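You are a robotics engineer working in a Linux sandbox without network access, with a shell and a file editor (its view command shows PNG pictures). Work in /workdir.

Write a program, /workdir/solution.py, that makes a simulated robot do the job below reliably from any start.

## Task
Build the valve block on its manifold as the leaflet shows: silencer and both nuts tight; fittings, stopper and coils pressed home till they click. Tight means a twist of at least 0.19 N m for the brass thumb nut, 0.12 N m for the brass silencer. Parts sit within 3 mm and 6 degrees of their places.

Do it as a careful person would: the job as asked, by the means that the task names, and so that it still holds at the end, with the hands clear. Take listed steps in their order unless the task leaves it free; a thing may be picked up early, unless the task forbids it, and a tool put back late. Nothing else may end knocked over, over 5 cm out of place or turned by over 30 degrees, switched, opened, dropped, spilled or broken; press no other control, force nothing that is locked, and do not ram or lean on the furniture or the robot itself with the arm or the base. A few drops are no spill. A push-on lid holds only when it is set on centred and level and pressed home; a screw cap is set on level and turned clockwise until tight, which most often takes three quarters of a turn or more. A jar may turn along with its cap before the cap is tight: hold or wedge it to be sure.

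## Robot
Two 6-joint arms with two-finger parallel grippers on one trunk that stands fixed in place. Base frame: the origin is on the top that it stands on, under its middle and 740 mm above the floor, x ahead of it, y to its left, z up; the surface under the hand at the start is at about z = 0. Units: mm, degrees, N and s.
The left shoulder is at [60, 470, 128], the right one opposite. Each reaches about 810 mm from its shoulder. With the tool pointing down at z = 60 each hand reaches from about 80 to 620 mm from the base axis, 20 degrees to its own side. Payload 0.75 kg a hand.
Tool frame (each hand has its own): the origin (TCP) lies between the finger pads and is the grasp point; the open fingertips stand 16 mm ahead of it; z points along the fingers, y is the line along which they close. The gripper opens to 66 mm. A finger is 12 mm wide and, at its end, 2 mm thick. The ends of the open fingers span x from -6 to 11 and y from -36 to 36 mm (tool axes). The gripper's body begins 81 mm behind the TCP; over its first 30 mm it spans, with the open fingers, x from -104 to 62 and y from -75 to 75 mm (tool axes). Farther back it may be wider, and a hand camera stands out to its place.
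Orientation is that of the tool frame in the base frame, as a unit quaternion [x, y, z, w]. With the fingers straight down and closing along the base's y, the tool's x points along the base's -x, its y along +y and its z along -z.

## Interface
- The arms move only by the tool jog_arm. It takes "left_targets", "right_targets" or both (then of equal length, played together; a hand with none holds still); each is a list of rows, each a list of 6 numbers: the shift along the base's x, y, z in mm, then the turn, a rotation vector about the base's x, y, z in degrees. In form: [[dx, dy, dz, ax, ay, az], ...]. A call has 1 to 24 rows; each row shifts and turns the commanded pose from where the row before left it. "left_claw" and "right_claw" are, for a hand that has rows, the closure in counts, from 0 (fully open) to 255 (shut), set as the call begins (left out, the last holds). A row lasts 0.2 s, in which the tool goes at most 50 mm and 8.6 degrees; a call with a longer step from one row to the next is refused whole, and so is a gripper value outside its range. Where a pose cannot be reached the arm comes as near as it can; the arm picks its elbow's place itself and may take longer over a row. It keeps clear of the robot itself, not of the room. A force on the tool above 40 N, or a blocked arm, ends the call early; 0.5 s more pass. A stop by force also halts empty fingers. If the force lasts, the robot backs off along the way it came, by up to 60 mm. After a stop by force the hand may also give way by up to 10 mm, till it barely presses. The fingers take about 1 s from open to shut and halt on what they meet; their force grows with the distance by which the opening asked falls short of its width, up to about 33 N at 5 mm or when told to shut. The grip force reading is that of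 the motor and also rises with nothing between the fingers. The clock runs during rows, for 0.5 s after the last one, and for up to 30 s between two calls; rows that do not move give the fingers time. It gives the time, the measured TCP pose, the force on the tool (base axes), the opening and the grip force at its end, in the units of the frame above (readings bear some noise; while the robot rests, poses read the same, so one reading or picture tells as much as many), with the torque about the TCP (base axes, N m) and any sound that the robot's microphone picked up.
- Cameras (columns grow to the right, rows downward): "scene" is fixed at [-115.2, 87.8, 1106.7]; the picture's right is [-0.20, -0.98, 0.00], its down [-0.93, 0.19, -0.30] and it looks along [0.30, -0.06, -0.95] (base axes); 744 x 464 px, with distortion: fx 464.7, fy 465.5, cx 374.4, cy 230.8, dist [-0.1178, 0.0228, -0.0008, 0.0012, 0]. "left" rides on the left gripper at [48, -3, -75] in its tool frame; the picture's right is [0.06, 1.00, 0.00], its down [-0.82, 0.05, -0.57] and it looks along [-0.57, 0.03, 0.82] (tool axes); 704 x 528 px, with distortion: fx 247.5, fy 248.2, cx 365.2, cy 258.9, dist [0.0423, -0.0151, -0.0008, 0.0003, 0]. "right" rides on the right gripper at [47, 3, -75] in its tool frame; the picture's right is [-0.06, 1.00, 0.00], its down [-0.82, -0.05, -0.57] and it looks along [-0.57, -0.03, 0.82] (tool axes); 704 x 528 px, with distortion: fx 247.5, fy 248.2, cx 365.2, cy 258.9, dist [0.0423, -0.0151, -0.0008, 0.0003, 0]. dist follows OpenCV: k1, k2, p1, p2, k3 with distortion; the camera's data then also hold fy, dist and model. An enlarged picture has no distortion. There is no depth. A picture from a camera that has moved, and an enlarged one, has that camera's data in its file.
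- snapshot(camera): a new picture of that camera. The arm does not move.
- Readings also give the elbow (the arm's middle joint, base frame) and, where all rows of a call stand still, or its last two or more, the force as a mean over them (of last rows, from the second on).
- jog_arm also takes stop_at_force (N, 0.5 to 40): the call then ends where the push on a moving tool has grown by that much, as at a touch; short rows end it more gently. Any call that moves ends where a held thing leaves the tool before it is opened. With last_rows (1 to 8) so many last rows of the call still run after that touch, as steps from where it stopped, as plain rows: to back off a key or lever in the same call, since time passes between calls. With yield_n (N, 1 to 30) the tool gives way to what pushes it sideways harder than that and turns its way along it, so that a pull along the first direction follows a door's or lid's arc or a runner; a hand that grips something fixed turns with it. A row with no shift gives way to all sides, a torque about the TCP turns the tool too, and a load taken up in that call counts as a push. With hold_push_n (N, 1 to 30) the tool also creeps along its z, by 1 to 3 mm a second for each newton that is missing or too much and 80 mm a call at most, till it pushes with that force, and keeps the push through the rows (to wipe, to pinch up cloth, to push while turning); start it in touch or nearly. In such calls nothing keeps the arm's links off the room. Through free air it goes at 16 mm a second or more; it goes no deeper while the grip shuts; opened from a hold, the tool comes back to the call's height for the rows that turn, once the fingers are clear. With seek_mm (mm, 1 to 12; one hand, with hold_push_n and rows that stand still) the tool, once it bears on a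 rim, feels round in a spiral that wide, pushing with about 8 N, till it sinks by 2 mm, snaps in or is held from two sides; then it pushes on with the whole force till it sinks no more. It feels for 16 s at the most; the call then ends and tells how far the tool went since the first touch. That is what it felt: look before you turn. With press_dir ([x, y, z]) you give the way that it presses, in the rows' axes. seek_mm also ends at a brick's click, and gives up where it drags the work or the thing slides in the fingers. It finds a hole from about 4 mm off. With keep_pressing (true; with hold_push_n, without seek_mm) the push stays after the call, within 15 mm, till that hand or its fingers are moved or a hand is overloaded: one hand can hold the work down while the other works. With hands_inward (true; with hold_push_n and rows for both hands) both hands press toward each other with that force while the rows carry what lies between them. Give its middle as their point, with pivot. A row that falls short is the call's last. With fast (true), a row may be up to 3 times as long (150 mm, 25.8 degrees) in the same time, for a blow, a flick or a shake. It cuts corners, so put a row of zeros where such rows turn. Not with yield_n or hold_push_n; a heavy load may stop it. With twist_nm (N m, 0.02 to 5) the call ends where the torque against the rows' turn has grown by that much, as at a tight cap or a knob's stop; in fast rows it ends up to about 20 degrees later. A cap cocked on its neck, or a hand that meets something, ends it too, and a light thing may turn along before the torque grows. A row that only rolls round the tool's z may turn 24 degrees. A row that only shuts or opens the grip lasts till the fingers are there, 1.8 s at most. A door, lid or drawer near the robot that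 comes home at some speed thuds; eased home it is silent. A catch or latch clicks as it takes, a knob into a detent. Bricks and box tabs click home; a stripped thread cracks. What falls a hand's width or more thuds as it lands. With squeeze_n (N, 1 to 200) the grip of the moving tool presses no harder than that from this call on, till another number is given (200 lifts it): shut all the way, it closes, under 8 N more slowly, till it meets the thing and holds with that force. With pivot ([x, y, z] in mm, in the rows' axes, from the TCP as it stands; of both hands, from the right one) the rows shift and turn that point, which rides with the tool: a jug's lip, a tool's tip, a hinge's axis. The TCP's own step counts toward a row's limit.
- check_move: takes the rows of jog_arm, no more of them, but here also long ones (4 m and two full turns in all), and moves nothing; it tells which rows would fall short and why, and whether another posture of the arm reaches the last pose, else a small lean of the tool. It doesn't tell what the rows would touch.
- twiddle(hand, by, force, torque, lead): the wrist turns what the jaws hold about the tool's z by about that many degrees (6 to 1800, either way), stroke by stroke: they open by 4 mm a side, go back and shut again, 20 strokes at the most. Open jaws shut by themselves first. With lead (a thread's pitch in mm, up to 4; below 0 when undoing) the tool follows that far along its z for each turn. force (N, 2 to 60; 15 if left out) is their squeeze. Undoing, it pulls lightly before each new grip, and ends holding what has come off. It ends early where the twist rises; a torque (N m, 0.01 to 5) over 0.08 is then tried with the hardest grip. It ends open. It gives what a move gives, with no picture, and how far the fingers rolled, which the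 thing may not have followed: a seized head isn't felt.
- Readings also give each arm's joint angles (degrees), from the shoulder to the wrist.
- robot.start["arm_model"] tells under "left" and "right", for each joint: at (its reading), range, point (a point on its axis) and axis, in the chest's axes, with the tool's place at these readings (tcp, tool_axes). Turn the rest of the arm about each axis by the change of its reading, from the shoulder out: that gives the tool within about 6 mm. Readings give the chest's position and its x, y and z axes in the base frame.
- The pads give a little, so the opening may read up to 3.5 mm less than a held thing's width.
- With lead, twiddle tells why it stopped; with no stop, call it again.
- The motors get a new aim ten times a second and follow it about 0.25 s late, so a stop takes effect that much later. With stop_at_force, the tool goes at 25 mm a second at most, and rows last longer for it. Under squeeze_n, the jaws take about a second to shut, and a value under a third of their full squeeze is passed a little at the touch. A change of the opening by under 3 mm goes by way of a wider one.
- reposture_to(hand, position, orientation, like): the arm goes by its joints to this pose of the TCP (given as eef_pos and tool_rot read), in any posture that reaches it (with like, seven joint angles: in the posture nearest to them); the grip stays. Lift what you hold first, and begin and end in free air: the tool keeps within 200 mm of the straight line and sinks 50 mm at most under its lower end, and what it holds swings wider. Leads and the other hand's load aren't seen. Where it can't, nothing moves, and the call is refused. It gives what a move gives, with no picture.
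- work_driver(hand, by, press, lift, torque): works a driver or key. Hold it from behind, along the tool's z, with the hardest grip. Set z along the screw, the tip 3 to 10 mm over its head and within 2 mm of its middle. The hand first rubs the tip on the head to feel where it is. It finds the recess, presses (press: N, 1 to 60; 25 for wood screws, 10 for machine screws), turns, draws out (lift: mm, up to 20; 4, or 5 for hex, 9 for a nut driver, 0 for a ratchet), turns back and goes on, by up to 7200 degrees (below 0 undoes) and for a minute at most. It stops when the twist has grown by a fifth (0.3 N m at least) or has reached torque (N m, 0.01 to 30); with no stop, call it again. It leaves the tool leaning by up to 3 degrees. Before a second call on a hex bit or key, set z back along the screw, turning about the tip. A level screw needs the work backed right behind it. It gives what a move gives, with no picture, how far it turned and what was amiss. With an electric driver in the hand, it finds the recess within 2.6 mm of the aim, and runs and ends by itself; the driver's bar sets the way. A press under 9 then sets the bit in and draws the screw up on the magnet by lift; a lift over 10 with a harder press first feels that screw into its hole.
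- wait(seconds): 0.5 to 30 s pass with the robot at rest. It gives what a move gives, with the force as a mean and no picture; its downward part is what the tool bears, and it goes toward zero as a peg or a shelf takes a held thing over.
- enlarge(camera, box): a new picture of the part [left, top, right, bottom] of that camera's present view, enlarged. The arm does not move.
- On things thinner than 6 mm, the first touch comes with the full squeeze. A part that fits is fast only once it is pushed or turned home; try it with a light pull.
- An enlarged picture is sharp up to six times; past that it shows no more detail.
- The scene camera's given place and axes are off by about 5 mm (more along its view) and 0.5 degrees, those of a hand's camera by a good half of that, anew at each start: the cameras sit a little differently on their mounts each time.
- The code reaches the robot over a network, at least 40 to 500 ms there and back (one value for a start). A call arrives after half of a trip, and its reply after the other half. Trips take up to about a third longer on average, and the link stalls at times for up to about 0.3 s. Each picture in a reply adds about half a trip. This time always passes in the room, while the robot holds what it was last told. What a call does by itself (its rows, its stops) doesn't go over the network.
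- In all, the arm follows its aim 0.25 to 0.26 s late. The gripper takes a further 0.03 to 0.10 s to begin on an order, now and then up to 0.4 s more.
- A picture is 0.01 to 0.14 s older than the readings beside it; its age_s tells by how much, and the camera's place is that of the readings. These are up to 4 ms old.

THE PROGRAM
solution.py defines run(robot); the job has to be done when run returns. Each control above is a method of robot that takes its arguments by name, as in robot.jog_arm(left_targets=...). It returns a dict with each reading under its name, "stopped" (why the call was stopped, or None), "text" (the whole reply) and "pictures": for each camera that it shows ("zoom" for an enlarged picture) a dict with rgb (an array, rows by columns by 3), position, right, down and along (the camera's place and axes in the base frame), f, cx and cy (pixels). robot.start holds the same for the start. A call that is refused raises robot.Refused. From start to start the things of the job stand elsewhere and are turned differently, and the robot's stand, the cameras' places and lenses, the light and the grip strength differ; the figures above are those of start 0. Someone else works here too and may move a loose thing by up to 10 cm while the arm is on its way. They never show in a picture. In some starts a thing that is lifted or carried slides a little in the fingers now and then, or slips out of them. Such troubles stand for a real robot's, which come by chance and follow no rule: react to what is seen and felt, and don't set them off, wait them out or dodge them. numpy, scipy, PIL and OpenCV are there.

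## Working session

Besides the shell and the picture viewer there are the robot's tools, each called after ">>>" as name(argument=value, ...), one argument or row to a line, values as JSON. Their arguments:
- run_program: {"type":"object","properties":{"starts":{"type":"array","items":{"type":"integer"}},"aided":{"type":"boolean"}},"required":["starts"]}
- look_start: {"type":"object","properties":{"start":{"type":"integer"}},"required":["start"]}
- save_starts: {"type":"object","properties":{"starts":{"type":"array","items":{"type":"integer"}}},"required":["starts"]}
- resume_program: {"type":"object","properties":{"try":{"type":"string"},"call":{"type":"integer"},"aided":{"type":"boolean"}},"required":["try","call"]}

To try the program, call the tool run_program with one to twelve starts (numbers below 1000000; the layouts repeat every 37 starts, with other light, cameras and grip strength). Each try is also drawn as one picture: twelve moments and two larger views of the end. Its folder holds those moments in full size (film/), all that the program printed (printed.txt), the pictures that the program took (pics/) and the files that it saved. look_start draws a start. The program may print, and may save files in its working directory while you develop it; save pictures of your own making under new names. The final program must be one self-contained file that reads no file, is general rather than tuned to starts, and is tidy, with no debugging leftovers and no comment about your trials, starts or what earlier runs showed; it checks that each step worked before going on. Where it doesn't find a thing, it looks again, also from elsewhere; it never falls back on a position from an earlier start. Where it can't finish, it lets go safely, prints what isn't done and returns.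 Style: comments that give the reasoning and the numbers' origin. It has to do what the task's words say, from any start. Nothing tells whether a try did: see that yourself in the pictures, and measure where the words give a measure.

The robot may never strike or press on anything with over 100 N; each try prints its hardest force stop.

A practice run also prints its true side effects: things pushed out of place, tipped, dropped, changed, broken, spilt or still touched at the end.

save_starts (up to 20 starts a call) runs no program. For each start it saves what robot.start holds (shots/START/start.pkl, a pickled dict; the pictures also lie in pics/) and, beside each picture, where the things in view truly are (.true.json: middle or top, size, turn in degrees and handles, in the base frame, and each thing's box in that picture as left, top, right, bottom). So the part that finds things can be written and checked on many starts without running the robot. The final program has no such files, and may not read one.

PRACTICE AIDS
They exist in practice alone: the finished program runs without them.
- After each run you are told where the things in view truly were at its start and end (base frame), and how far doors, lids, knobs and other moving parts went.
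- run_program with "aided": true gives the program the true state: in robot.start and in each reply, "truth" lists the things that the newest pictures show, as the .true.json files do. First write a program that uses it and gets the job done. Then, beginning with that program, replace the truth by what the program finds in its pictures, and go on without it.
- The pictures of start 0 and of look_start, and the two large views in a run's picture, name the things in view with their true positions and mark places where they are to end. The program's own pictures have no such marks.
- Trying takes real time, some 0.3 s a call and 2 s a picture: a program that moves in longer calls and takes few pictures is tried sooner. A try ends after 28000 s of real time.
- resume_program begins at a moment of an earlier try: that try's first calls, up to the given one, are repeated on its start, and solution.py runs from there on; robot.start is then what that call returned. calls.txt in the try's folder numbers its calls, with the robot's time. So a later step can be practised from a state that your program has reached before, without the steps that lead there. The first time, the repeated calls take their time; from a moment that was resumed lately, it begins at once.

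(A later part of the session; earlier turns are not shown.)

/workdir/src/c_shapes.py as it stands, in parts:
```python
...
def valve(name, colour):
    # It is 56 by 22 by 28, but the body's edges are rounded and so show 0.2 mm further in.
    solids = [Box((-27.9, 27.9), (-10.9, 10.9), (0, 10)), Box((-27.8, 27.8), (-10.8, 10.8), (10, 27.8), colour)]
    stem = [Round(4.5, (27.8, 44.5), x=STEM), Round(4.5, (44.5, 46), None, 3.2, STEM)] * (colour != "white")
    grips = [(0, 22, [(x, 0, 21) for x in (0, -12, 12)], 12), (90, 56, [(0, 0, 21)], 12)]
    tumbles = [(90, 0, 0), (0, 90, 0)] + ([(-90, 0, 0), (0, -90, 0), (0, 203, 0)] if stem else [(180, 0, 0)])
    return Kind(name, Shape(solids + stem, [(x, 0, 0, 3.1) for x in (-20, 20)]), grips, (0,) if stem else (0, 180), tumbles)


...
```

```bash
cd /workdir; cat src/f_find.py
```

```text
# ----------------------------------------------------------------------------------------------
# Finding the loose parts by their colours and shapes
# ----------------------------------------------------------------------------------------------

# Hue and its tolerance, in degrees, once the table's grey is divided out.
HUES = {"red": (0, 15), "orange": (25, 14), "bronze": (33, 15), "brass": (43, 16), "yellow": (52, 14),
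        "green": (131, 40), "blue": (221, 28)}
WARM = ("orange", "bronze", "brass", "yellow")  # these overlap, so a blob of one may be any of them
# The flat tops of strap and rack are black, but with a sheen they are only a little darker than the table.
GREYS = ("black", "dark", "white")
FAMILIES = (WARM, ("red",), ("green",), ("blue",), ("black",), ("dark",), ("white",))
TABLE = Box((-75, 700), (-650, 610), (0, 30))  # the part of the table that the arms can reach


def ramp(x, zero, one):
    return np.clip((x - zero) / (one - zero), 0, 1)


def disc(diameter):
    return cv2.getStructuringElement(cv2.MORPH_ELLIPSE, (int(diameter) | 1,) * 2)


def stacked(view, shape, T):
    """(colour, outline in pixels) of a shape's solids, the farthest first."""
    height, layers = carry(inv(T), view.T[:3, 3])[2], []
    for solid in sorted(shape.solids, key=lambda s: -abs(s.middle[2] - height)):
        outline = view.silhouette(solid, T)
        if outline is not None and solid.colour == "white":  # only its lit top is brighter than the table
            corners = carry(T, solid.corners)
            top = view.project(corners[np.argsort(corners[:, 2])[4:]]).astype(np.float32)
            layers += [(None, outline), ("white", cv2.convexHull(top)[:, 0])]
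        elif outline is not None:
            layers.append((solid.colour, outline))
    return layers


def fill(canvas, polygon, value):
    cv2.fillPoly(canvas, [np.rint(polygon * 16).astype(np.int32)], value, cv2.LINE_8, 4)


class Blob:
    """A patch of one family of colours; cut tells that it may go on behind a finger or the picture's edge."""

    def __init__(self, family, outline, cut):
        self.family, self.cut = family, cut
        self.middle = (outline.min(0) + outline.max(0)) / 2
        self.size = np.linalg.norm(outline - self.middle, axis=1).max()


class Tints:
    """How much each pixel of a view looks like each of the parts' colours, from 0 to 1.

    clear marks the pixels that may show the table or what is on it: not the fingers, the leaflet or
    the mast. robot marks those that may show the robot's other parts, which have no colour.
    """

    def __init__(self, view, screens, robot, things, grey=None):
        self.view = view
        self.clear = view.cover([(TABLE, np.eye(4))]) & ~view.cover(view.blockers, 1.0) & ~view.cover(screens, 1.0)
        self.robot = view.cover(robot, 3.0)
        self.scale = view.focal[0] / max(view.T[2, 3], 60)  # about so many pixels to the millimetre
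        bare = self.clear & ~self.robot & ~view.cover(bodies_of(things), 4.0)
        shade = view.smooth / self.ground(bare, grey)
        hue, saturation, value = cv2.split(cv2.cvtColor(shade, cv2.COLOR_RGB2HSV))
        glare = ramp(view.smooth[..., 0], 232, 250)  # where red is clipped, warm colours pale and drift toward green
        vivid = ramp(saturation + 0.08 * glare, 0.18, 0.32) * ramp(value * saturation, 0.08, 0.16)
        self.plain = (ramp(saturation, 0.16, 0.1) * ramp(value, 0.6, 0.8) * ramp(value, 1.2, 1.08)).astype(np.float32)
        self.maps = {"black": ramp(value, 0.8, 0.55) * (1 - vivid), "dark": ramp(value, 0.94, 0.78) * (1 - vivid),
                     "white": ramp(shade.min(-1), 1.05, 1.17)}
        self.maps = {colour: image * ~self.robot for colour, image in self.maps.items()}
        for colour, (middle, width) in HUES.items():
            off = wrap(hue - middle)
            off = np.where((off > 0) & (colour in WARM), off * (1 - 0.6 * glare), off)
            self.maps[colour] = vivid * np.exp(-np.square(np.square(off / width)))
        self.maps = {colour: (image * self.clear).astype(np.float32) for colour, image in self.maps.items()}

    def ground(self, bare, grey):
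        """The table's colour under every pixel: a smooth mean of the pixels that are near it."""
        small = cv2.resize(self.view.smooth, None, fx=0.125, fy=0.125, interpolation=cv2.INTER_AREA) + 1
        bare = cv2.resize(bare.astype(np.float32), small.shape[1::-1], interpolation=cv2.INTER_AREA) > 0.9
        enough = bare.mean() > 0.05 or grey is None and bare.any()
        ground = self.grey = np.median(small[bare], 0) if enough else np.median(small, (0, 1)) if grey is None else grey
        blur = float(np.clip(6 * self.scale, 3, 20))
        for near in (0.25, 0.18, 0.13, 0.1):
            weight = (bare * np.exp(-(abs(np.log(small / ground)).max(-1) / near) ** 2)).astype(np.float32)[..., None]
            ground = ((cv2.GaussianBlur(small * weight, (0, 0), blur) + 0.01 * self.grey)
                      / (cv2.GaussianBlur(weight, (0, 0), blur)[..., None] + 0.01))
        return cv2.resize(ground.astype(np.float32), tuple(self.view.size))

    def confirms(self, thing, others):
        """The share of a thing that should show, and of that the shares in its colour and in the table's."""
        layers = stacked(self.view, thing.shape, thing.T)
        if not layers or not any(self.view.inside(outline).any() for _, outline in layers):
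            return 0.0, 0.0, 0.0
        canvas = np.zeros(self.clear.shape, np.uint8)
        for k, (_, outline) in enumerate(layers):
            fill(canvas, outline, k + 1)
        whole = cv2.contourArea(cv2.convexHull(np.vstack([outline for _, outline in layers]).astype(np.float32)))
        near = [other for other in others if norm(other.middle() - thing.middle()) < other.shape.radius + 70 and other is not thing]
        canvas[~self.clear | self.robot | self.view.cover(bodies_of([t for t in near if t.middle()[2] > thing.T[2, 3] - 3]))] = 0
        seen = [cv2.dilate(self.maps[colour], disc(4 * self.scale))[canvas == k + 1]
                for k, (colour, _) in enumerate(layers) if colour]
        seen = np.concatenate(seen)
        if not len(seen):
            return 0.0, 0.0, 0.0
        return np.count_nonzero(canvas) / max(whole, 1), seen.mean(), self.plain[canvas > 0].mean()

    def foreign(self, shape, T, blockers):
        """The share of a shape's visible bulk that shows a colour which it does not have."""
        points = carry(T, shape.middle + 0.8 * (shape.skin - shape.middle))
        points = points[~self.view.hidden(points, self.view.blockers + blockers, 1.0)]
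        others = [colour for family in FAMILIES[:4] if not set(family) & set(shape.colours) for colour in family]
        return self.view.lookup(np.max([self.maps[colour] for colour in others], 0), points).sum() / max(len(points), 1)

    def unexplained(self, things):
        """The maps without what the known things account for."""
        # Anything has shadows and highlights; but the manifold's top is lit, so a black part on it shows.
        parts = self.view.cover(bodies_of([thing for thing in things if thing.shape is not MANIFOLD]), 3.0)
        manifold = [thing for thing in things if thing.shape is MANIFOLD]
        free = ~parts & ~self.view.cover(bodies_of(manifold), 4.0)
        top = self.view.cover([(MANIFOLD_TOP, thing.T) for thing in manifold]) & ~parts
        maps = {"white": self.maps["white"] * free, "black": self.maps["black"] * (free | top),
                "dark": self.maps["dark"] * free + self.maps["black"] * top}
        for family in FAMILIES[:4]:
            free = ~self.view.cover(bodies_of([thing for thing in things if set(thing.shape.colours) & set(family)]), 2.5)
            maps.update({colour: self.maps[colour] * free for colour in family})
        return maps

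    def blobs(self, things):
        """The patches of colour that no known thing explains."""
        maps, found = self.unexplained(things), []
        rim = cv2.erode(self.clear.astype(np.uint8), disc(5), borderValue=0) == 0
        for family in FAMILIES:
            # Holes in the manifold and shadows' cores are black too, but narrower than any black part.
            least = {"black": 14, "dark": 12, "white": 10}.get(family[0], 5)
            mask = (np.max([maps[colour] for colour in family], 0) > 0.6).astype(np.uint8)
            mask = cv2.morphologyEx(mask, cv2.MORPH_OPEN, disc(least * self.scale * 0.9))
            for outline in cv2.findContours(mask, cv2.RETR_EXTERNAL, cv2.CHAIN_APPROX_NONE)[0]:
                if len(outline) > 8:
                    found.append(Blob(family, self.view.on_level(outline[::3, 0], 15.0), rim[outline[:, 0, 1], outline[:, 0, 0]].any()))
        return found

    def match(self, maps, shape, T, reach):
        """Slide a shape by up to reach (mm) to where its colours fit best: (likeness, pose).

        Likeness is the share of its coloured faces that have their colour, less the share of a
        narrow band round it that has the colour too.
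        """
        view, middle = self.view, carry(T, shape.middle)
        cell = max(0.7, shape.radius / 45)
        zoom, at = 1 / (cell * view.scale_at(middle)), view.project(middle)
        layers = [(colour, (outline - at) * zoom) for colour, outline in stacked(view, shape, T)]
        if not layers:
            return -1.0, T
        half = np.minimum(np.ceil(np.max([abs(outline).max(0) for _, outline in layers], 0) + 4 / cell + 2), 300).astype(int)
        canvas = np.zeros(2 * half[::-1] + 1, np.uint8)
        for colour, outline in layers:
            fill(canvas, outline + half, 2 + shape.colours.index(colour) if colour else 1)
        band = (cv2.dilate(canvas, disc(8 / cell)) > 0) & (cv2.dilate((canvas > 1).astype(np.uint8), disc(3)) == 0)
        masks = [canvas == 2 + k for k in range(len(shape.colours))]
        areas = np.array([mask.sum() for mask in masks]) + 1e-3
        shares, slide = np.sqrt(areas) / np.sqrt(areas).sum(), int(reach / cell)
        warp, likeness = np.c_[np.eye(2) * zoom, half + slide - at * zoom], 0
        for colour, mask, area, share in zip(shape.colours, masks, areas, shares):
            window = cv2.warpAffine(maps[colour], warp, tuple(2 * (half + slide) + 1))
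            spill = 0.5 if colour in ("black", "dark") else 1.0  # its own shadow lies round a black part
            pattern = share * (mask / area - spill * band / (band.sum() + 1))
            if area < 1:  # a colour that this pose hides must not be there
                pattern = (canvas > 0) * -cell ** 2 / 100
            likeness = likeness + cv2.matchTemplate(window, pattern.astype(np.float32), cv2.TM_CCORR)
        row, column = np.unravel_index(likeness.argmax(), likeness.shape)
        there = view.on_level(at + (vec(column, row) - slide) / zoom, middle[2])[0]
        return float(likeness.max()), shifted(T, there - middle)


def fit_loose(view, kind, T, blockers, play=2.5):
    """Fit a part that rests at about T. A round one that lies may have tipped on to its thin end."""
    lying = kind.round and abs(T[2, 2]) < 0.5
    length = play * max(1, kind.shape.radius / 40) if abs(T[2, 1]) < 0.5 else play  # a bar's ends are less sure
    spin = 0.01 if kind.round and not lying else min(4.0, 120 * play / 2.5 / kind.shape.radius)
    along = rot(EZ * heading(T[:3, 2])) if lying else rot(EZ * (heading(T[:3, 1]) - 90))
    pivot = inv(T) @ pose(carry(T, kind.shape.middle), along)
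    spread = (play, length, 1.5, 0.3, 4 if lying else 0.3, spin)
    fit = Fit(view, kind.shape, T, spread, blockers, pivot)
    if kind is BLOCK:  # turned over it has the same outline, and its bare metal may look white: the seam and the holes tell
        over = pose(kind.shape.middle, rot(EX * 180)) @ pose(-kind.shape.middle)
        other = Fit(view, kind.shape, fit.T @ over, spread, blockers, over @ pivot)
        fit = max(fit, other, key=lambda fit: (fit.support - 0.4) * fit.count)
    return fit


class Finder:
    """Keeps the cell's list of loose parts true to what the hands' cameras show."""

    CELL = 20.0

    def __init__(self, cell, stock):
        self.cell, self.stock = cell, stock  # stock: how many there are of each kind
        grid = np.meshgrid(*[np.arange(a + 25, b - 20, self.CELL) for a, b in TABLE.ends[:2]], [15.0])
        self.spots = np.stack(grid, -1).reshape(-1, 3)
        self.doubt = np.ones(len(self.spots))  # how much each spot still wants looking at
        self.greys = {}
        self.fallen = set()  # the kinds of which one has been dropped

    def loose(self, kind=None):
        return [t for t in self.cell.things if isinstance(t, Part) and not t.seat and kind in (None, t.kind)]

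    def missing(self, kind):
        return self.stock[kind] - sum(isinstance(t, Part) and t.kind is kind for t in self.cell.things)

    def standing(self):
        """The manifold and the parts that are not in a hand."""
        held = [arm.held for arm in self.cell.arms]
        return [t for t in self.cell.things if t is self.cell.manifold or isinstance(t, Part) and t not in held]

    def tints(self, arm, view):
        view.blockers = view.blockers + arm.load(arm.true_pose())
        fixed = [thing for thing in self.cell.things if not isinstance(thing, Part) and thing is not self.cell.manifold]
        robot = bodies_of([thing for thing in fixed if thing.shape in (ARM_BASE, MAST_FOOT)])
        screens = bodies_of([thing for thing in fixed if thing.shape not in (ARM_BASE, MAST_FOOT)])
        tints = Tints(view, screens, robot + arm.bodies()[:1] + self.cell.other(arm).bodies(), self.standing(), self.greys.get(arm))
        self.greys[arm] = tints.grey
        return tints

    def suspect(self, point, radius, weight):
        self.doubt += weight * (np.linalg.norm((self.spots - point)[:, :2], axis=1) < radius)

    def forget(self, part):
        """A part is not where it was. Whoever moved it, it will not have gone much over 10 cm."""
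        self.cell.things.remove(part)
        self.suspect(part.middle(), 130, 2.0)

    def lose(self, part):
        self.fallen.add(part.kind)
        self.forget(part)

    def observe(self, arm):
        """Take a wide picture, drop the parts that it belies and add those that it newly shows."""
        view = self.cell.look(arm)
        tints = self.tints(arm, view)
        self.doubt[self.shown(view, self.cell.things)] *= 0.1
        for part in [part for part in self.loose() if part is not arm.held]:
            shown, agreement, bare = tints.confirms(part, self.standing())
            if shown > 0.55 and agreement < 0.55 and bare > 0.3 and view.scale_at(part.middle()) > 0.45:
                self.forget(part)
        tried, blobs = [], tints.blobs(self.standing())
        while blobs and len(tried) < 24:
            tried.append(min(blobs, key=lambda blob: norm(blob.middle - view.T[:3, 3])))
            if self.examine(arm, tints, tried[-1]):
                blobs = tints.blobs(self.standing())
            blobs = [blob for blob in blobs if not any(blob.family == t.family and norm(blob.middle - t.middle) < 10 for t in tried)]
        return tints

    def examine(self, arm, tints, blob):
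        """Enlarge a blob and add the part that it is; if that fails, it is worth another look."""
        # Parts of one colour may touch and make one blob; but any piece of a black bar would pass for a coil.
        least = 0.6 * blob.size if blob.family[0] in GREYS else 0.3 * min(blob.size, 40)
        most = 2 * blob.size if blob.cut else 4 * blob.size + 5 * (blob.family == ("red",))
        kinds = [kind for kind in self.stock if set(kind.shape.colours) & set(blob.family)
                 and least < kind.shape.radius < most and (self.missing(kind) > 0 or self.loose(kind) and kind not in (STRAP, RACK))]
        eye, part = tints.view.T[:3, 3], None
        if kinds and norm((eye - blob.middle)[:2]) < 1.4 * eye[2]:
            if tints.view.scale_at(blob.middle) < 1.5:
                radius = max(55, 1.3 * blob.size, 2.3 * max(kind.shape.radius for kind in kinds) - blob.size)
                tints = self.tints(arm, self.cell.look(arm, around(blob.middle, radius)))
            part, hope = self.identify(tints, kinds, blob)
            if not part:
                self.suspect(blob.middle, min(blob.size, 90) + 20, hope ** 4)
        if part:
            self.cell.things.append(part)
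        return part

    def supports(self, kind, rest, middle):
        """Heights on which a part near middle may rest: the table, the manifold, the rack or its holes."""
        heights = [0.0]
        for thing in [self.cell.manifold] + self.loose(RACK):
            top, here = thing.shape.solids[0], carry(inv(thing.T), middle)
            if kind is not RACK and (abs(here - top.middle) < top.high - top.middle + 12)[:2].all():
                heights.append(thing.T[2, 3] + top.high[2])
                if kind in (SILENCER, FITTING, STOPPER) and rest is kind.rests[0]:
                    heights.append(heights[-1] - kind.shape.solids[0].z[1])
        return heights

    def oddness(self, kind, rest):
        """How much more proof a rest needs: parts stand upright, unless they are slim or have fallen."""
        if rest is kind.rests[0]:
            return 0.0
        return 0.04 if kind in self.fallen or kind in (SILENCER, FITTING, STOPPER) and rest is kind.rests[1] else 0.14

    def solids_near(self, point, above):
        """The solids near a point that reach over a height, and so may hide what lies there."""
        near = bodies_of([thing for thing in self.standing() if norm(thing.middle() - point) < thing.shape.radius + 80])
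        return [(solid, T) for solid, T in near if carry(T, solid.corners)[:, 2].max() > above]

    def identify(self, tints, kinds, blob):
        """The part of these kinds, however it lies, that explains a blob best, or None; and its score."""
        view, known, middle, size = tints.view, self.standing(), blob.middle, blob.size
        maps, pixel, trials = tints.unexplained(known), view.project(middle), []
        for kind in kinds:
            reach = min(max(size, kind.shape.radius - 0.6 * size) + 6, kind.shape.radius + size)
            step = 15 if kind.shape.radius < 50 else 4
            for rest in kind.rests:
                upright = abs(rest[2, 2]) > 0.9
                yaws = [0] if kind.round and upright else range(0, 180 if upright and 180 in kind.turns else 360, step)
                for height in self.supports(kind, rest, middle):
                    spot = view.on_level(pixel, height + carry(rest, kind.shape.middle)[2])[0]
                    found = [tints.match(maps, kind.shape, pose((*spot[:2], height), rot(EZ * yaw)) @ rest, reach) for yaw in yaws]
                    found.sort(key=lambda match: -match[0])
                    turned = [match for match in found if angle_between(match[1][:3, 0] + match[1][:3, 2], found[0][1][:3, 0] + found[0][1][:3, 2]) > 70]
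                    odd = self.oddness(kind, rest) + 0.03 * (height > 0)
                    trials += [(likeness - odd, odd, kind, T) for likeness, T in found[:1] + turned[:1]]
        trials.sort(key=lambda trial: -trial[0])
        best = (0.0, None)
        for likeness, odd, kind, T in trials[:6]:
            if likeness < max(0.4, trials[0][0] - 0.25):
                break
            fit = fit_loose(view, kind, T, self.solids_near(middle, kind.shape.bottom(T) + 17))
            likeness = tints.match(maps, kind.shape, fit.T, 0)[0]
            whole = view.lookup(tints.clear, carry(fit.T, kind.shape.skin)).mean()
            if kind in (STRAP, RACK):  # a dark edge of the furniture looks like a bar too, but has no ends
                beyond = carry(fit.T, kind.shape.middle + np.outer((-1, 1), EY) * (kind.shape.radius + 9))
                whole *= (view.lookup(tints.clear, beyond) & (view.lookup(maps["black"], beyond) < 0.7)).all()
            score = likeness + fit.support - odd
            self.cell.note("  try", kind.name, likeness, fit.support, whole, blob.cut, fit.T)
            if score > best[0]:
                sure = likeness > 0.5 + 2 * odd and fit.support > 0.45 + odd and whole > 0.9 and not (blob.cut and odd and whole < 0.99)
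                best = (score, Part(kind, fit.T) if sure else None)
        self.cell.note("blob", blob.family[0], blob.middle.round(), blob.size, best[1] and best[1].name)
        return best[1], best[0]

    def pinpoint(self, arm, part):
        """From close by, measure where a loose part is. If it does not fit its place, find it anew."""
        self.observe(arm)
        if part not in self.cell.things:
            raise Changed("the %s is gone from its place" % part.name)
        view = self.cell.look(arm, around(part.middle(), part.shape.radius + 22))
        self.cell.things.remove(part)
        fit = fit_loose(view, part.kind, part.T, self.solids_near(part.middle(), part.shape.bottom(part.T) + 17))
        part.T, tints = fit.T, self.tints(arm, view)
        likeness = tints.match(tints.unexplained(self.standing()), part.shape, fit.T, 0)[0]
        self.cell.note("pinpoint", part.name, fit.support, likeness, fit.T, fit.change if fit.count else None)
        if fit.support < 0.75 or likeness < 0.6:
            found, score = self.identify(tints, [part.kind], Blob(part.shape.colours, around(part.middle(), 10), False))
            if found and score > likeness + fit.support + 0.05:
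                part.T = found.T
            elif likeness + fit.support < 1.0:
                self.suspect(part.middle(), 130, 2.0)
                raise Changed("no %s is to be made out at its place" % part.name)
        self.cell.things.append(part)

    def shown(self, view, things):
        """Which spots a view shows well, with room for a whole part round each."""
        eye = view.T[:3, 3]
        away = np.linalg.norm((self.spots - eye)[:, :2], axis=1)
        shown = (away < 1.1 * eye[2]) & (carry(inv(view.T), self.spots)[:, 2] > 60)
        tall = bodies_of([thing for thing in things if not isinstance(thing, Part) and thing.shape is not MANIFOLD])
        for offset in ((25, 0, 0), (-25, 0, 0), (0, 25, 0), (0, -25, 0)):
            points = self.spots[shown] + offset
            shown[shown] = view.inside(view.project(points)) & ~view.hidden(points, view.blockers, 1.0)
        shown[shown] = ~view.hidden(self.spots[shown] + EZ * 15, tall, 0.0)
        return shown

    def search(self, kinds, tries=24):
        """Look from one place after another until all the parts of these kinds are known."""
        cell, options = self.cell, []
        if all(self.missing(kind) <= 0 for kind in kinds):
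            return True
        for arm in cell.arms:
            for x, y, roll in itertools.product(range(20, 621, 100), range(-60, 561, 120), (-60, 0, 60)):
                goal = cell.viewpoint(arm, vec(x, y * arm.side, 0), 330, roll, -5)
                if goal is not None:
                    options.append([arm, goal, self.shown(cell.lens(arm, goal, OPEN), cell.things), 1.0])
        for _ in range(tries):
            def worth(option):  # doubt cleared, for the time that it takes (about 25 joint degrees a second)
                arm, goal, shown, fresh = option
                return fresh * self.doubt[shown].sum() / (5 + abs(goal - arm.q).max() / 25 + 5 * cell.in_the_way(arm))

            option = max(options, key=worth)
            option[3] *= 0.05
            option[0].set_claw(OPEN)
            cell.travel(*option[:2])
            self.observe(option[0])
            if all(self.missing(kind) <= 0 for kind in kinds):
                return True
        return False
```

```bash
cd /workdir; cat src/g_plan.py; cat dev/full.py; cat dev/restore.py; cat tools/build.py; cat dev/sum.sh
```

```text
# ----------------------------------------------------------------------------------------------
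# Choosing a hand and a grasp. Costs are in points; ten of them are about 25 degrees of lean.
# ----------------------------------------------------------------------------------------------

HOVER = 45.0  # the hand stops and looks this far over a grasp: the tallest part then passes under it


class Grasp:
    """The tool's pose G in a part's frame, and the part's width between the fingers."""

    def __init__(self, G, width, cost=0.0):
        self.G, self.width, self.cost = G, width, cost
        self.lean = angle_between(G[:3, 2], -EZ)


@functools.cache
def grasps_of(kind):
    """The grasps of a kind. Those that lean past 55 degrees serve only for a part that has tumbled."""
    found, leans = [], sorted({*range(-55, 60, 5), *range(-165, 181, 15)})
    for closing, width, spots, lowest in kind.grips:
        for spot, lean, flip in itertools.product(spots, leans, (0,) if len(kind.turns) > 1 else (0, 180)):
            R = rot(EZ * closing) @ rot(EY * lean) @ rot(EZ * flip) @ DOWN
            # The tips go up to 7 mm past the spot; their corners, 6 mm aside, stay above lowest.
            room = (spot[2] - lowest - 6 * abs(np.sin(lean * RAD))) / max(np.cos(lean * RAD), 0.3)
            deepest = float(np.clip(room, 1.0, 7.0)) if abs(lean) < 58 else 6.0
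            for past in sorted({deepest, min(deepest, 3.0)}):
                cost = 0.12 * norm(spot[:2]) + 0.6 * (deepest - past) + 3 * (width > 50)
                found.append(Grasp(pose(spot - R[:, 2] * (TIP - past), R), width, cost))
    return found


def stances(kind, T):
    """The poses that are the same as T, for a part that looks alike when turned."""
    return T @ kind.spins


class Hold:
    """One way for an arm to have a grasp on a part at the pose T, with room for the given opening."""

    def __init__(self, arm, grasp, T, opening, cost):
        self.arm, self.grasp, self.T, self.opening, self.cost = arm, grasp, T, opening, cost
        self.tool = T @ grasp.G


class Holds:
    """All ways to have a part at a pose, by arm and grasp. The hand must also reach a place higher by rise.

    bound is what each costs at least, from the joints alone. The room round the hand takes longer
    to work out, so that is left until best is asked.
    """

    def __init__(self, planner, kind, T, room, rise=HOVER, slacks=(8, 5, 3), grasps=None, arms=None):
        self.room, self.rise, self.slacks, self.known = room, rise, slacks, {}
        self.grasps, self.arms = grasps or grasps_of(kind), arms or planner.cell.arms
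        self.poses = stances(kind, T)
        tools = self.poses[None] @ np.array([grasp.G for grasp in self.grasps])[:, None]
        lean = np.arccos(np.clip(-tools[..., 2, 2], -1, 1)) / RAD
        tips = tools[..., 2, 3] + TIP * tools[..., 2, 2] - 6 * abs(tools[..., 2, 0])
        # The fingers close about level, or as nearly so as a tilted part allows. A grasp that is had is possible.
        slant, fit = abs(tools[..., 2, 1]), (lean < 58) & ((tips > kind.shape.bottom(T) + 0.4) | bool(grasps))
        fit &= slant < np.clip(slant[fit].min(initial=1) + 0.05, 0.13, 0.55)
        tools, lean = tools[fit], lean[fit]
        self.costs = np.full((len(self.arms), *fit.shape), np.inf)
        for costs, arm in zip(self.costs, self.arms):
            low = arm.joints_for(tools)
            margin = np.minimum(arm.margin(low), arm.margin(arm.joints_for(pose(EZ * rise) @ tools)))
            # With the camera on the high side it looks straight down and hardly sees what is below a part.
            cost = lean * np.where(tools[:, 2, 0] > 0, 0.3, 0.15) + (lean / 25) ** 2 + 25 / np.maximum(margin, 1) + abs(low[:, 5]) / 90
            for failed in planner.failed[arm]:
                cost += 10 * (np.linalg.norm((tools - failed) * (2, 2, 2, 0.03), axis=(1, 2)) < 1.4)  # 25 degrees or 45 mm
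            costs[fit] = np.where(margin > 3, cost, np.inf)
        self.costs += vec(*[grasp.cost / 2 for grasp in self.grasps])[:, None]
        self.bound = self.costs.min(-1)

    def best(self, index):
        """The cheapest hold for a flat index into bound, or None."""
        if index not in self.known:
            row, column = divmod(index, len(self.grasps))
            arm, grasp, costs, best = self.arms[row], self.grasps[column], self.costs[row, column], None
            for stance in np.argsort(costs):
                if costs[stance] >= (best.cost if best else np.inf):
                    break
                tool = self.poses[stance] @ grasp.G
                tight, opening = self.tightness(tool, grasp.width)
                if costs[stance] + tight < (best.cost if best else np.inf) and self.allowed(arm, tool):
                    best = Hold(arm, grasp, self.poses[stance], opening, costs[stance] + tight)
            self.known[index], self.bound[row, column] = best, best.cost if best else np.inf
        return self.known[index]

    def tightness(self, tool, width):
        """The cost of a lack of room, and the opening that makes the best of it."""
        best = (np.inf, None)
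        for k, slack in enumerate(self.slacks):
            opening = min(width + 2 * slack, OPEN)
            gap = self.room.clearance(tool, opening, cap=7.0, floor=-20.0)
            if gap > 1.5:
                best = min(best, ((7 - gap) ** 2 / 2.5 + 1.5 * k, opening))
            if not -5 < gap < 5.1:  # a smaller opening cannot do better
                break
        return best

    def allowed(self, arm, tool):
        """Near the arm's base or the mast, the controller has the last word."""
        if norm((tool[:3, 3] - arm.chain.shoulder)[:2]) > 245 and norm(tool[:2, 3]) > 175:
            return True
        return all(arm.allows(arm.joints_for(shifted(tool, EZ * rise))) for rise in (0, self.rise))


def best_pair(first, second, limit=np.inf):
    """The arm and grasp that suit two places best: (cost, hold, hold), or (inf, None, None)."""
    bound, best = (first.bound + second.bound).ravel(), (np.inf, None, None)
    for index in np.argsort(bound):
        if bound[index] >= min(limit, best[0]):
            break
        there = second.best(index)
        here = there and first.best(index)
        if here and here.cost + there.cost < min(limit, best[0]):
            best = (here.cost + there.cost, here, there)
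    return best


class Move:
    """Take a part by one hold and let it go by another: in its seat, or else on the table."""

    def __init__(self, cost, part=None, take=None, leave=None, home=False):
        self.cost, self.part, self.take, self.leave, self.home = cost, part, take, leave, home


class Planner:
    def __init__(self, cell):
        self.cell = cell
        self.failed = {arm: [] for arm in cell.arms}  # tool poses that came to nothing: others are tried first

    def at_rest(self, part):
        return Holds(self, part.kind, part.T, self.cell.room(part, part.T))

    def at_seat(self, seat, part, **choice):
        """Holds at a seat. A leaning hand feels its way in less well, so lean costs more here."""
        S = self.cell.manifold.T @ seat.T
        holds = Holds(self, seat.kind, S, self.cell.room(part, S), seat.entry + 25, (3,), **choice)
        holds.costs += vec(*[0.4 * grasp.lean + (grasp.lean / 10) ** 2 for grasp in holds.grasps])[:, None]
        holds.bound = holds.costs.min(-1)
        return holds

    def spots(self, part, room, rests):
        """(cost, pose) of free places for a part on the table, in the middle where both arms reach."""
        kind, points, found = part.kind, np.vstack(room.clouds), []
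        things = cKDTree(points[points[:, 2] < 150, :2])
        outline = kind.shape.skin[::max(1, len(kind.shape.skin) // 80)]
        for rest in rests:
            upright = abs(rest[2, 2]) > 0.9
            yaws = [0] if kind.round and upright else range(0, 180 if upright else 360, 30)
            for x, y, yaw in itertools.product(range(110, 481, 30), range(-240, 241, 30), yaws):
                T = pose((x, y, 0), rot(EZ * yaw)) @ rest
                gap = things.query(carry(T, outline)[:, :2])[0].min()
                if gap > 18 and np.hypot(x, y) > 175 and np.hypot(x - 60, abs(y) - 470) > 250:
                    found.append((max(0, 45 - gap) ** 2 / 100 + norm(T[:3, 3] - self.cell.manifold.middle()) / 100, T))
        return [found[k] for k in np.random.default_rng(0).permutation(len(found))[:900]]

    def plan(self, parts, seat):
        """The best next move toward filling a seat with one of these parts."""
        ways, best = [], Move(np.inf)
        for part in parts:
            ways.append((part, self.at_rest(part), self.at_seat(seat, part)))
            cost, take, leave = best_pair(*ways[-1][1:], best.cost)
            best = Move(cost, part, take, leave, True) if take else best
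        # Setting a part down to take it anew costs time, and a slim one may topple.
        detour = 22 if seat.kind in (SILENCER, FITTING, STOPPER) else 16
        for part, start, end in sorted(ways, key=lambda way: way[1].bound.min()):
            if start.bound.min() + end.bound.min() + detour + 4 < best.cost:
                best = self.by_table(part, start, end, detour, best)
        return best if best.part else self.make_way(parts)

    def by_table(self, part, start, end, detour, best):
        """The best move to a spot from which the seat is easier, if it beats the move best.

        Where no spot leads to the seat, as for a part on its head, any that stands it more upright will do.
        """
        room, options = self.cell.room(part), []
        for cost, T in self.spots(part, room, part.kind.rests if tilt_of(part.T) > 30 else part.kind.rests[:1]):
            there, hopeless = Holds(self, part.kind, T, room), 200 + tilt_of(T) / 2
            bound = (start.bound + there.bound).min() + min((there.bound + end.bound).min(), hopeless)
            options.append((detour + cost + bound, detour + cost, there, hopeless))
        for bound, cost, there, hopeless in sorted(options, key=lambda option: option[0])[:150]:
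            if bound >= best.cost:
                break
            first, take, leave = best_pair(start, there, best.cost - cost)
            if take:
                cost += first + min(best_pair(there, end, best.cost - cost - first)[0], hopeless)
                best = Move(cost, part, take, leave) if cost < best.cost else best
        return best

    def make_way(self, parts):
        """No hand gets at any of these parts: a move that takes a neighbour away."""
        def distance(point):
            return min(norm(point - part.middle()) for part in parts)

        others = [thing for thing in self.cell.things if isinstance(thing, Part) and thing.kind.grips and not thing.seat]
        for other in sorted(others, key=lambda thing: distance(thing.middle()) - thing.shape.radius):
            if other not in parts and distance(other.middle()) < other.shape.radius + 110:
                room, start = self.cell.room(other), self.at_rest(other)
                for _, T in sorted(self.spots(other, room, other.kind.rests[:2]), key=lambda spot: spot[0] + tilt_of(spot[1])):
                    if distance(T[:3, 3]) > other.shape.radius + 120:
                        cost, take, leave = best_pair(start, Holds(self, other.kind, T, room), 60)
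                        if take:
                            return Move(cost, other, take, leave)
        raise Trouble("no hand can get at the %s" % parts[0].name)

    def as_held(self, arm):
        """Narrows a choice of holds to the grasp that an arm has."""
        return {"arms": [arm], "grasps": [Grasp(inv(arm.hold), arm.width)]}

    def spot_for(self, arm, near):
        """A hold by which to set down what an arm has, however it has it, not far from a point."""
        part, room, options = arm.held, self.cell.room(arm.held), []
        for cost, T in self.spots(part, room, part.kind.rests):
            holds = Holds(self, part.kind, T, room, **self.as_held(arm))
            options.append((cost + holds.bound.min() + tilt_of(T) / 3 + norm(T[:3, 3] - near) / 30, holds))
        for _, holds in sorted(options, key=lambda option: option[0]):
            if holds.best(0):
                return holds.best(0)
        raise Trouble("there is no place to set down the %s" % part.name)
import traceback
_run=run;_init=Job.__init__;JOBS=[]
def _keep(self,robot): _init(self,robot);JOBS.append(self)
Job.__init__=_keep
_fill=Job.fill
def _fill2(self,seat):
    dump_cal(self.cell);self.cell.robot.save();_fill(self,seat)
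Job.fill=_fill2
_print=print
def print(*a,**k):
    if k or a[0].startswith(('Stopped','The valve')): _print(*a,**k)
def run(robot):
    robot=Log(robot)
    try: _run(robot)
    except Exception: traceback.print_exc(file=NOTES);NOTES.flush();_print('CRASH')
    finally:
        robot.save()
        if JOBS and JOBS[0].cell.manifold: dump_cal(JOBS[0].cell)
def restore(robot,run,file):
    """a Job as it stood in an earlier run"""
    d='/workdir/runs/'+run+'/';first=pickle.load(open(d+'log.pkl','rb'))[0][2];st=pickle.load(open(d+file,'rb'))
    for h in ('left','right'): first['pictures'][h]['rgb']=np.zeros((528,704,3),np.uint8)
    robot.start=first;robot=Log(robot);job=Job(robot);c=job.cell
    r=robot.wait(seconds=0.5)
    for a in c.arms:
        a.offset,a.mount=st['arms'][a.hand];a.read(r);a.find_aim();a.set_claw(a.opening)
    kinds={k.name:k for k in job.finder.stock};fixed={'manifold':MANIFOLD,'leaflet':STAND,"leaflet's foot":STAND_FOOT}
    for n,T in st['things']:
        if n in kinds: c.things.append(Part(kinds[n],T))
        elif n in fixed: c.things.append(Thing(n,fixed[n],T))
        if n=='manifold': c.manifold=c.things[-1]
    for s in job.seats:
        for p in job.finder.loose(s.kind):
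            if norm(p.T[:3,3]-job.place_of(s)[:3,3])<8 and not s.part: p.seat,s.part=s,p;s.done=s.fast=True
    job.finder.doubt*=.05
    return robot,job
import glob,sys,re
src=''.join(open(f).read() for f in sorted(glob.glob('/workdir/src/*.py')))
open('/workdir/dev/lib.py','w').write(src)
if len(sys.argv)>1 and sys.argv[1]=='final':
    out=''.join(l for l in src.splitlines(True) if not l.rstrip().endswith('# note') and not re.match(r'\s*(self\.)?(cell\.)?note\(',l))
    compile(out,'s','exec');open('/workdir/solution.py','w').write(out)
elif len(sys.argv)>1: open('/workdir/solution.py','w').write(src+'\n\n'+open('/workdir/dev/devtools.py').read()+'\n\n'+open(sys.argv[1]).read())
#!/bin/bash
# sum.sh run: the moves and troubles
grep -h " == \|TROUBLE\|Traceback\|Error" /workdir/runs/$1/notes.txt | sed 's/ cpu[0-9]*//; s/\.00//g' | cut -c1-${2:-150}
```

```bash
cd /workdir; cat dev/e31.py; cat dev/e32.py; cat dev/draw.py; cat dev/devtools.py; cat dev/x10.py
```

```text
from draw import *
def at(R,c): return R.view(max(j for j,p in enumerate(R.pics) if p[0]<=c))
import re
# block orientation at pinpoints
for r in ('017_start5','017_start18','017_start0'):
    R=Run(r)
    for l in open(R.d+'notes.txt'):
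        m=re.match(r'c(\d+) .*(pinpoint|try) blanking block (\S+) (\S+).*@\((\S+) (\S+) (\S+) h(\S+) t(\S+)\)',l)
        if m and (m[2]=='pinpoint'):
            v=at(R,int(m[1]));p=vec(*map(float,m.group(5,6,7)));h,t=float(m[8]),float(m[9])
            T=pose(p,rot(EZ*h)) if t<30 else pose(p,rot(EZ*(h+90))@rot(EX*90))
            over=pose(BLOCK.shape.middle,rot(EX*180))@pose(-BLOCK.shape.middle)
            a=Fit(v,BLOCK.shape,T,(2.5,2.5,1.5,.5,.5,3));b=Fit(v,BLOCK.shape,a.T@over,(2.5,2.5,1.5,.5,.5,3))
            print(r,m[1],t,m[3],'as is %.2f %d %.0f'%(a.support,a.count,(a.support-.4)*a.count),'over %.2f %d %.0f'%(b.support,b.count,(b.support-.4)*b.count))
from draw import *
def at(R,c): return R.view(max(j for j,p in enumerate(R.pics) if p[0]<=c))
R=Run('017_start5');ims=[]
over=pose(BLOCK.shape.middle,rot(EX*180))@pose(-BLOCK.shape.middle)
for c,T in ((845,pose((236,-114.8,-1),rot(EZ*150))@over),(678,pose((232.3,-122.1,-.7),rot(EZ*-31))@over),(524,pose((307.3,315.6,4.9),rot(EZ*-52)@rot(EX*90))),(518,pose((284.4,299.1,-3),rot(EZ*128)@pose(EZ*0)[:3,:3])@BLOCK.rests[1])):
    v=at(R,c)
    for r in (2.9,3.1,3.3,3.5):
        sh=Shape(BLOCK.shape.solids,[(x,0,0,r) for x in (-20,20)]);f=Fit(v,sh,T,(2.5,2.5,1.5,.5,.5,3));print(c,r,round(f.support,2),f.change)
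    f=Fit(v,BLOCK.shape,T,(2.5,2.5,1.5,.5,.5,3));im=cv2.resize(v.rgb,None,fx=2,fy=2,interpolation=cv2.INTER_CUBIC)
    for (u,w),g in zip(f.pixels,f.good): cv2.circle(im,(int(u*2+.5),int(w*2+.5)),1,(0,200,0) if g else (255,0,0),-1)
    m=(f.pixels.mean(0)*2).astype(int);ims.append(im[max(m[1]-250,0):m[1]+250,max(m[0]-300,0):m[0]+300])
save(grid(ims,2))
from lib import *
import json,pickle,glob
np.set_printoptions(suppress=True,linewidth=200,precision=2)
def load(f):
    p=json.load(open(f[:-4]+'.json')); p['rgb']=cv2.imread(f)[...,::-1].copy(); return p
def overlay(im,view,shape,T,col=(0,255,0),s=1,blockers=()):
    pts,_=shape.edges(carry(inv(T),view.T[:3,3]),3/view.scale_at(carry(T,shape.middle)))
    W=carry(T,pts);W=W[~view.hidden(W,list(view.blockers)+list(blockers),0)]
    for u,v in view.project(W):
        if 0<=u<view.size[0] and 0<=v<view.size[1]: cv2.circle(im,(int(((u+.5)*s-.5)*16),int(((v+.5)*s-.5)*16)),8,col,-1,cv2.LINE_AA,4)
    return im
def save(im,f='/tmp/m.png'): cv2.imwrite(f,im[...,::-1])
def grid(ims,cols):
    H=max(i.shape[0] for i in ims);W=max(i.shape[1] for i in ims);m=np.zeros((H*(-(-len(ims)//cols)),W*cols,3),np.uint8)
    for k,i in enumerate(ims): m[k//cols*H:k//cols*H+i.shape[0],k%cols*W:k%cols*W+i.shape[1]]=i
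    return m
class Run:
    """calibrated views of a logged run"""
    def __init__(s,d):
        s.d=d='/workdir/runs/'+d+'/';s.log=pickle.load(open(d+'log.pkl','rb'));s.start=s.log[0][2]
        for h in ('left','right'): s.start['pictures'][h]['rgb']=np.zeros((528,704,3),np.uint8)
        s.cal=pickle.load(open(d+'cal.pkl','rb'));s.M=s.cal['M'];s.A={h:Arm(s,h) for h in ('left','right')}
        for h,a in s.A.items(): a.offset,a.mount=s.cal['arms'][h]
        s.pics=[];last=s.start
        for i,(n,k,r) in enumerate(s.log):
            if 'left_opening' in r: last=r
            if n in('snapshot','enlarge') and k['camera']!='scene': s.pics.append((i,k['camera'],last[k['camera']+'_opening'],list(r['pictures'])[0]))
        fs=sorted((f for f in glob.glob(d+'pics/*.png') if '/000_' not in f and 'scene' not in f),key=lambda f:int(f.split('/')[-1].split('_')[0]))
        s.files=fs
    def view(s,j):
        i,h,o,c=s.pics[j];a=s.A[h];p=load(s.files[j]);a.read_camera(p);v=View(p,a.true_pose()@a.mount);v.blockers=fingers_at(a.true_pose(),o);v.hand=h;v.tool=a.true_pose();return v
import pickle, time, os
np.set_printoptions(suppress=True,linewidth=200,precision=2)
class Log:
    def __init__(s,robot): s.r=robot; s.log=[('start',{},s.slim(robot.start))]; s.start=robot.start; s.Refused=robot.Refused
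    def slim(s,r):
        r=dict(r); r['pictures']={c:{k:v for k,v in p.items() if k!='rgb'} for c,p in r.get('pictures',{}).items()}; return r
    def __getattr__(s,n):
        def f(**k):
            r=getattr(s.r,n)(**k); s.log.append((n,k,s.slim(r))); return r
        return f
    def save(s): pickle.dump(s.log,open('log.pkl','wb'))
NOTES=open('notes.txt','w') if 'runs' in os.getcwd() else None
def _short(v):
    if isinstance(v,np.ndarray) and v.shape==(4,4): return '@(%.1f %.1f %.1f h%.0f t%.0f)'%(*v[:3,3],heading(v[:3,0] if abs(v[2,2])>.7 else v[:3,2]),angle_between(v[:3,2],EZ))
    if isinstance(v,(float,np.floating)): return '%.2f'%v
    return str(v)
def _note(self,*values):
    log=self.robot.log;t=next((r['time'] for _,_,r in log[::-1] if 'time' in r),0)
    print('c%d t%.0f cpu%.0f'%(len(log)-1,t,time.process_time()),*map(_short,values),file=NOTES,flush=True)
Cell.note=_note
def dump_cal(c): pickle.dump(dict(s=[(a.hand,)+tuple(r) for a,*r in c.sightings],M=c.manifold.T,arms={a.hand:(a.offset,a.mount) for a in c.arms},things=[(t.name,t.T) for t in c.things]),open('cal.pkl','wb'))
exec(open('/workdir/dev/restore.py').read())
def twist(arm,by,step,nm,**k):
    n=int(abs(by)/step);axis=arm.chain.forward(arm.aim)[0][:3,2];q0=arm.q.copy();p0=arm.true_pose()
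    arm.aim=arm.aim+vec(0,0,0,0,0,by)
    r=arm.robot.jog_arm(**{arm.hand+'_targets':[[0,0,0,*map(float,axis*by/n)]]*n,arm.hand+'_claw':255,'twist_nm':nm},**k);arm.read(r)
    arm.cell.note('twist',by,step,nm,k,'went',arm.q[5]-q0[5],'walk',change_between(p0,arm.true_pose())[:3],'o',arm.opening,'tw',-arm.torque@axis,r['stopped'],r.get('heard'))
    if r['stopped']: arm.find_aim();arm.send([arm.rest_aim(arm.q)]*2)
    return r['stopped']
def run(robot):
  try:
    robot,job=restore(robot,'017_start0','cal.pkl');seat=job.seats[14];seat.done=seat.fast=False
    hold,stroke=job.longest_stroke(seat,34);arm=hold.arm;arm.cell=job.cell;arm.set_claw(OPEN);job.over(arm,hold.tool,18);job.height_in(arm,seat)
    home=shifted(hold.tool,seat.part.seen[:3,3]-seat.part.T[:3,3]);arm.set_claw(34);arm.line(shifted(home,EZ*10),10);arm.line(home,4);q5=arm.q[5]
    def back():
        arm.grip(36);arm.line(shifted(arm.true_pose(),(home-arm.true_pose())[:3,3]),3);arm.roll(q5-arm.q[5]);arm.grip(0);job.cell.note('home',change_between(home,arm.true_pose())[:3],arm.opening,arm.reply[arm.hand+'_grip_force'])
    arm.grip(0)
    for _ in range(6):
        twist(arm,stroke,23,.24);back()
    for _ in range(4):
        if twist(arm,144,6,.24): break
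        back()
    for sq in (200,22):
      arm.robot.jog_arm(**{arm.hand+'_targets':[[0]*6],'squeeze_n':sq})
      for nm,step in ((.25,2),(.35,2),(.45,2),(.6,2),(.3,5),(.22,5)):
        back();twist(arm,20,step,nm)
    arm.robot.jog_arm(**{arm.hand+'_targets':[[0]*6],'squeeze_n':200})
    arm.grip(34);arm.rise(45);arm.grip(OPEN);job.height_in(arm,seat);seat.done=seat.fast=True;seat.part.T=job.place_of(seat)
    for s in job.seats[16:]: job.fill(s)
  except Exception:
    import traceback;traceback.print_exc(file=NOTES);NOTES.flush()
  robot.save();dump_cal(job.cell)
```

```bash
cd /workdir; ls runs | tail -30
```

```text
012_start0
013_start0
013_start37
013_start74
014_start0
014_start111
014_start37
014_start74
015_start0
015_start111
015_start37
015_start74
016_start1
016_start18
016_start2
016_start26
016_start3
016_start31
016_start4
016_start5
016_start6
016_start7
016_start8
016_start9
017_start0
017_start18
017_start31
017_start5
018_start0
019_start0
```

```bash
cd /workdir; sed -i 's/\[(x, 0, 0, 3.1) for x in (-20, 20)\]/[(x, 0, 0, 3.25) for x in (-20, 20)]/' src/c_shapes.py; python3 tools/build.py; cd dev; python3 e31.py; python3 e32.py
```

```text
017_start5 505 1.0 0.89 as is 0.90 167 84 over 0.63 203 47
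017_start5 518 1.0 0.60 as is 0.60 164 32 over 0.44 199 8
017_start5 524 91.0 0.59 as is 0.76 216 79 over 0.57 257 43
017_start5 544 0.0 0.66 as is 0.68 235 65 over 0.82 271 115
017_start5 678 0.0 0.47 as is 0.59 235 44 over 0.72 271 87
017_start5 845 0.0 0.76 as is 0.85 168 75 over 0.78 205 77
017_start5 985 0.0 0.73 as is 0.76 170 62 over 0.91 205 104
017_start5 1153 0.0 0.47 as is 0.59 235 45 over 0.66 271 71
017_start18 538 1.0 0.80 as is 0.82 235 99 over 0.50 273 28
017_start0 517 1.0 0.91 as is 0.92 242 125 over 0.64 280 66
845 2.9 0.58 [ 0.25  0.03  0.52 -0.24  0.48  0.21]
845 3.1 0.69 [-0.05  0.02 -0.02 -0.25  0.65  0.14]
845 3.3 0.75 [-0.1   0.   -0.09 -0.21  0.72  0.23]
845 3.5 0.68 [ 0.02  0.04  0.24 -0.3   0.8   0.17]
678 2.9 0.74 [ 0.04  0.7  -0.66 -0.52 -0.07 -0.33]
678 3.1 0.81 [ 0.04  0.71 -0.69 -0.62 -0.02 -0.29]
678 3.3 0.81 [ 0.02  0.74 -0.69 -0.81 -0.02 -0.28]
678 3.5 0.75 [ 0.04  0.69 -0.58 -0.75 -0.07 -0.32]
524 2.9 0.76 [-0.02  1.56  0.03  1.76 -0.08  0.8 ]
524 3.1 0.76 [-0.02  1.56  0.03  1.76 -0.08  0.8 ]
524 3.3 0.76 [-0.02  1.56  0.03  1.76 -0.08  0.8 ]
524 3.5 0.76 [-0.02  1.56  0.03  1.76 -0.08  0.8 ]
518 2.9 0.76 [-0.73  2.22  3.2   0.25 -0.02 -1.16]
518 3.1 0.76 [-0.73  2.22  3.2   0.25 -0.02 -1.16]
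518 3.3 0.76 [-0.73  2.22  3.2   0.25 -0.02 -1.16]
518 3.5 0.76 [-0.73  2.22  3.2   0.25 -0.02 -1.16]
```

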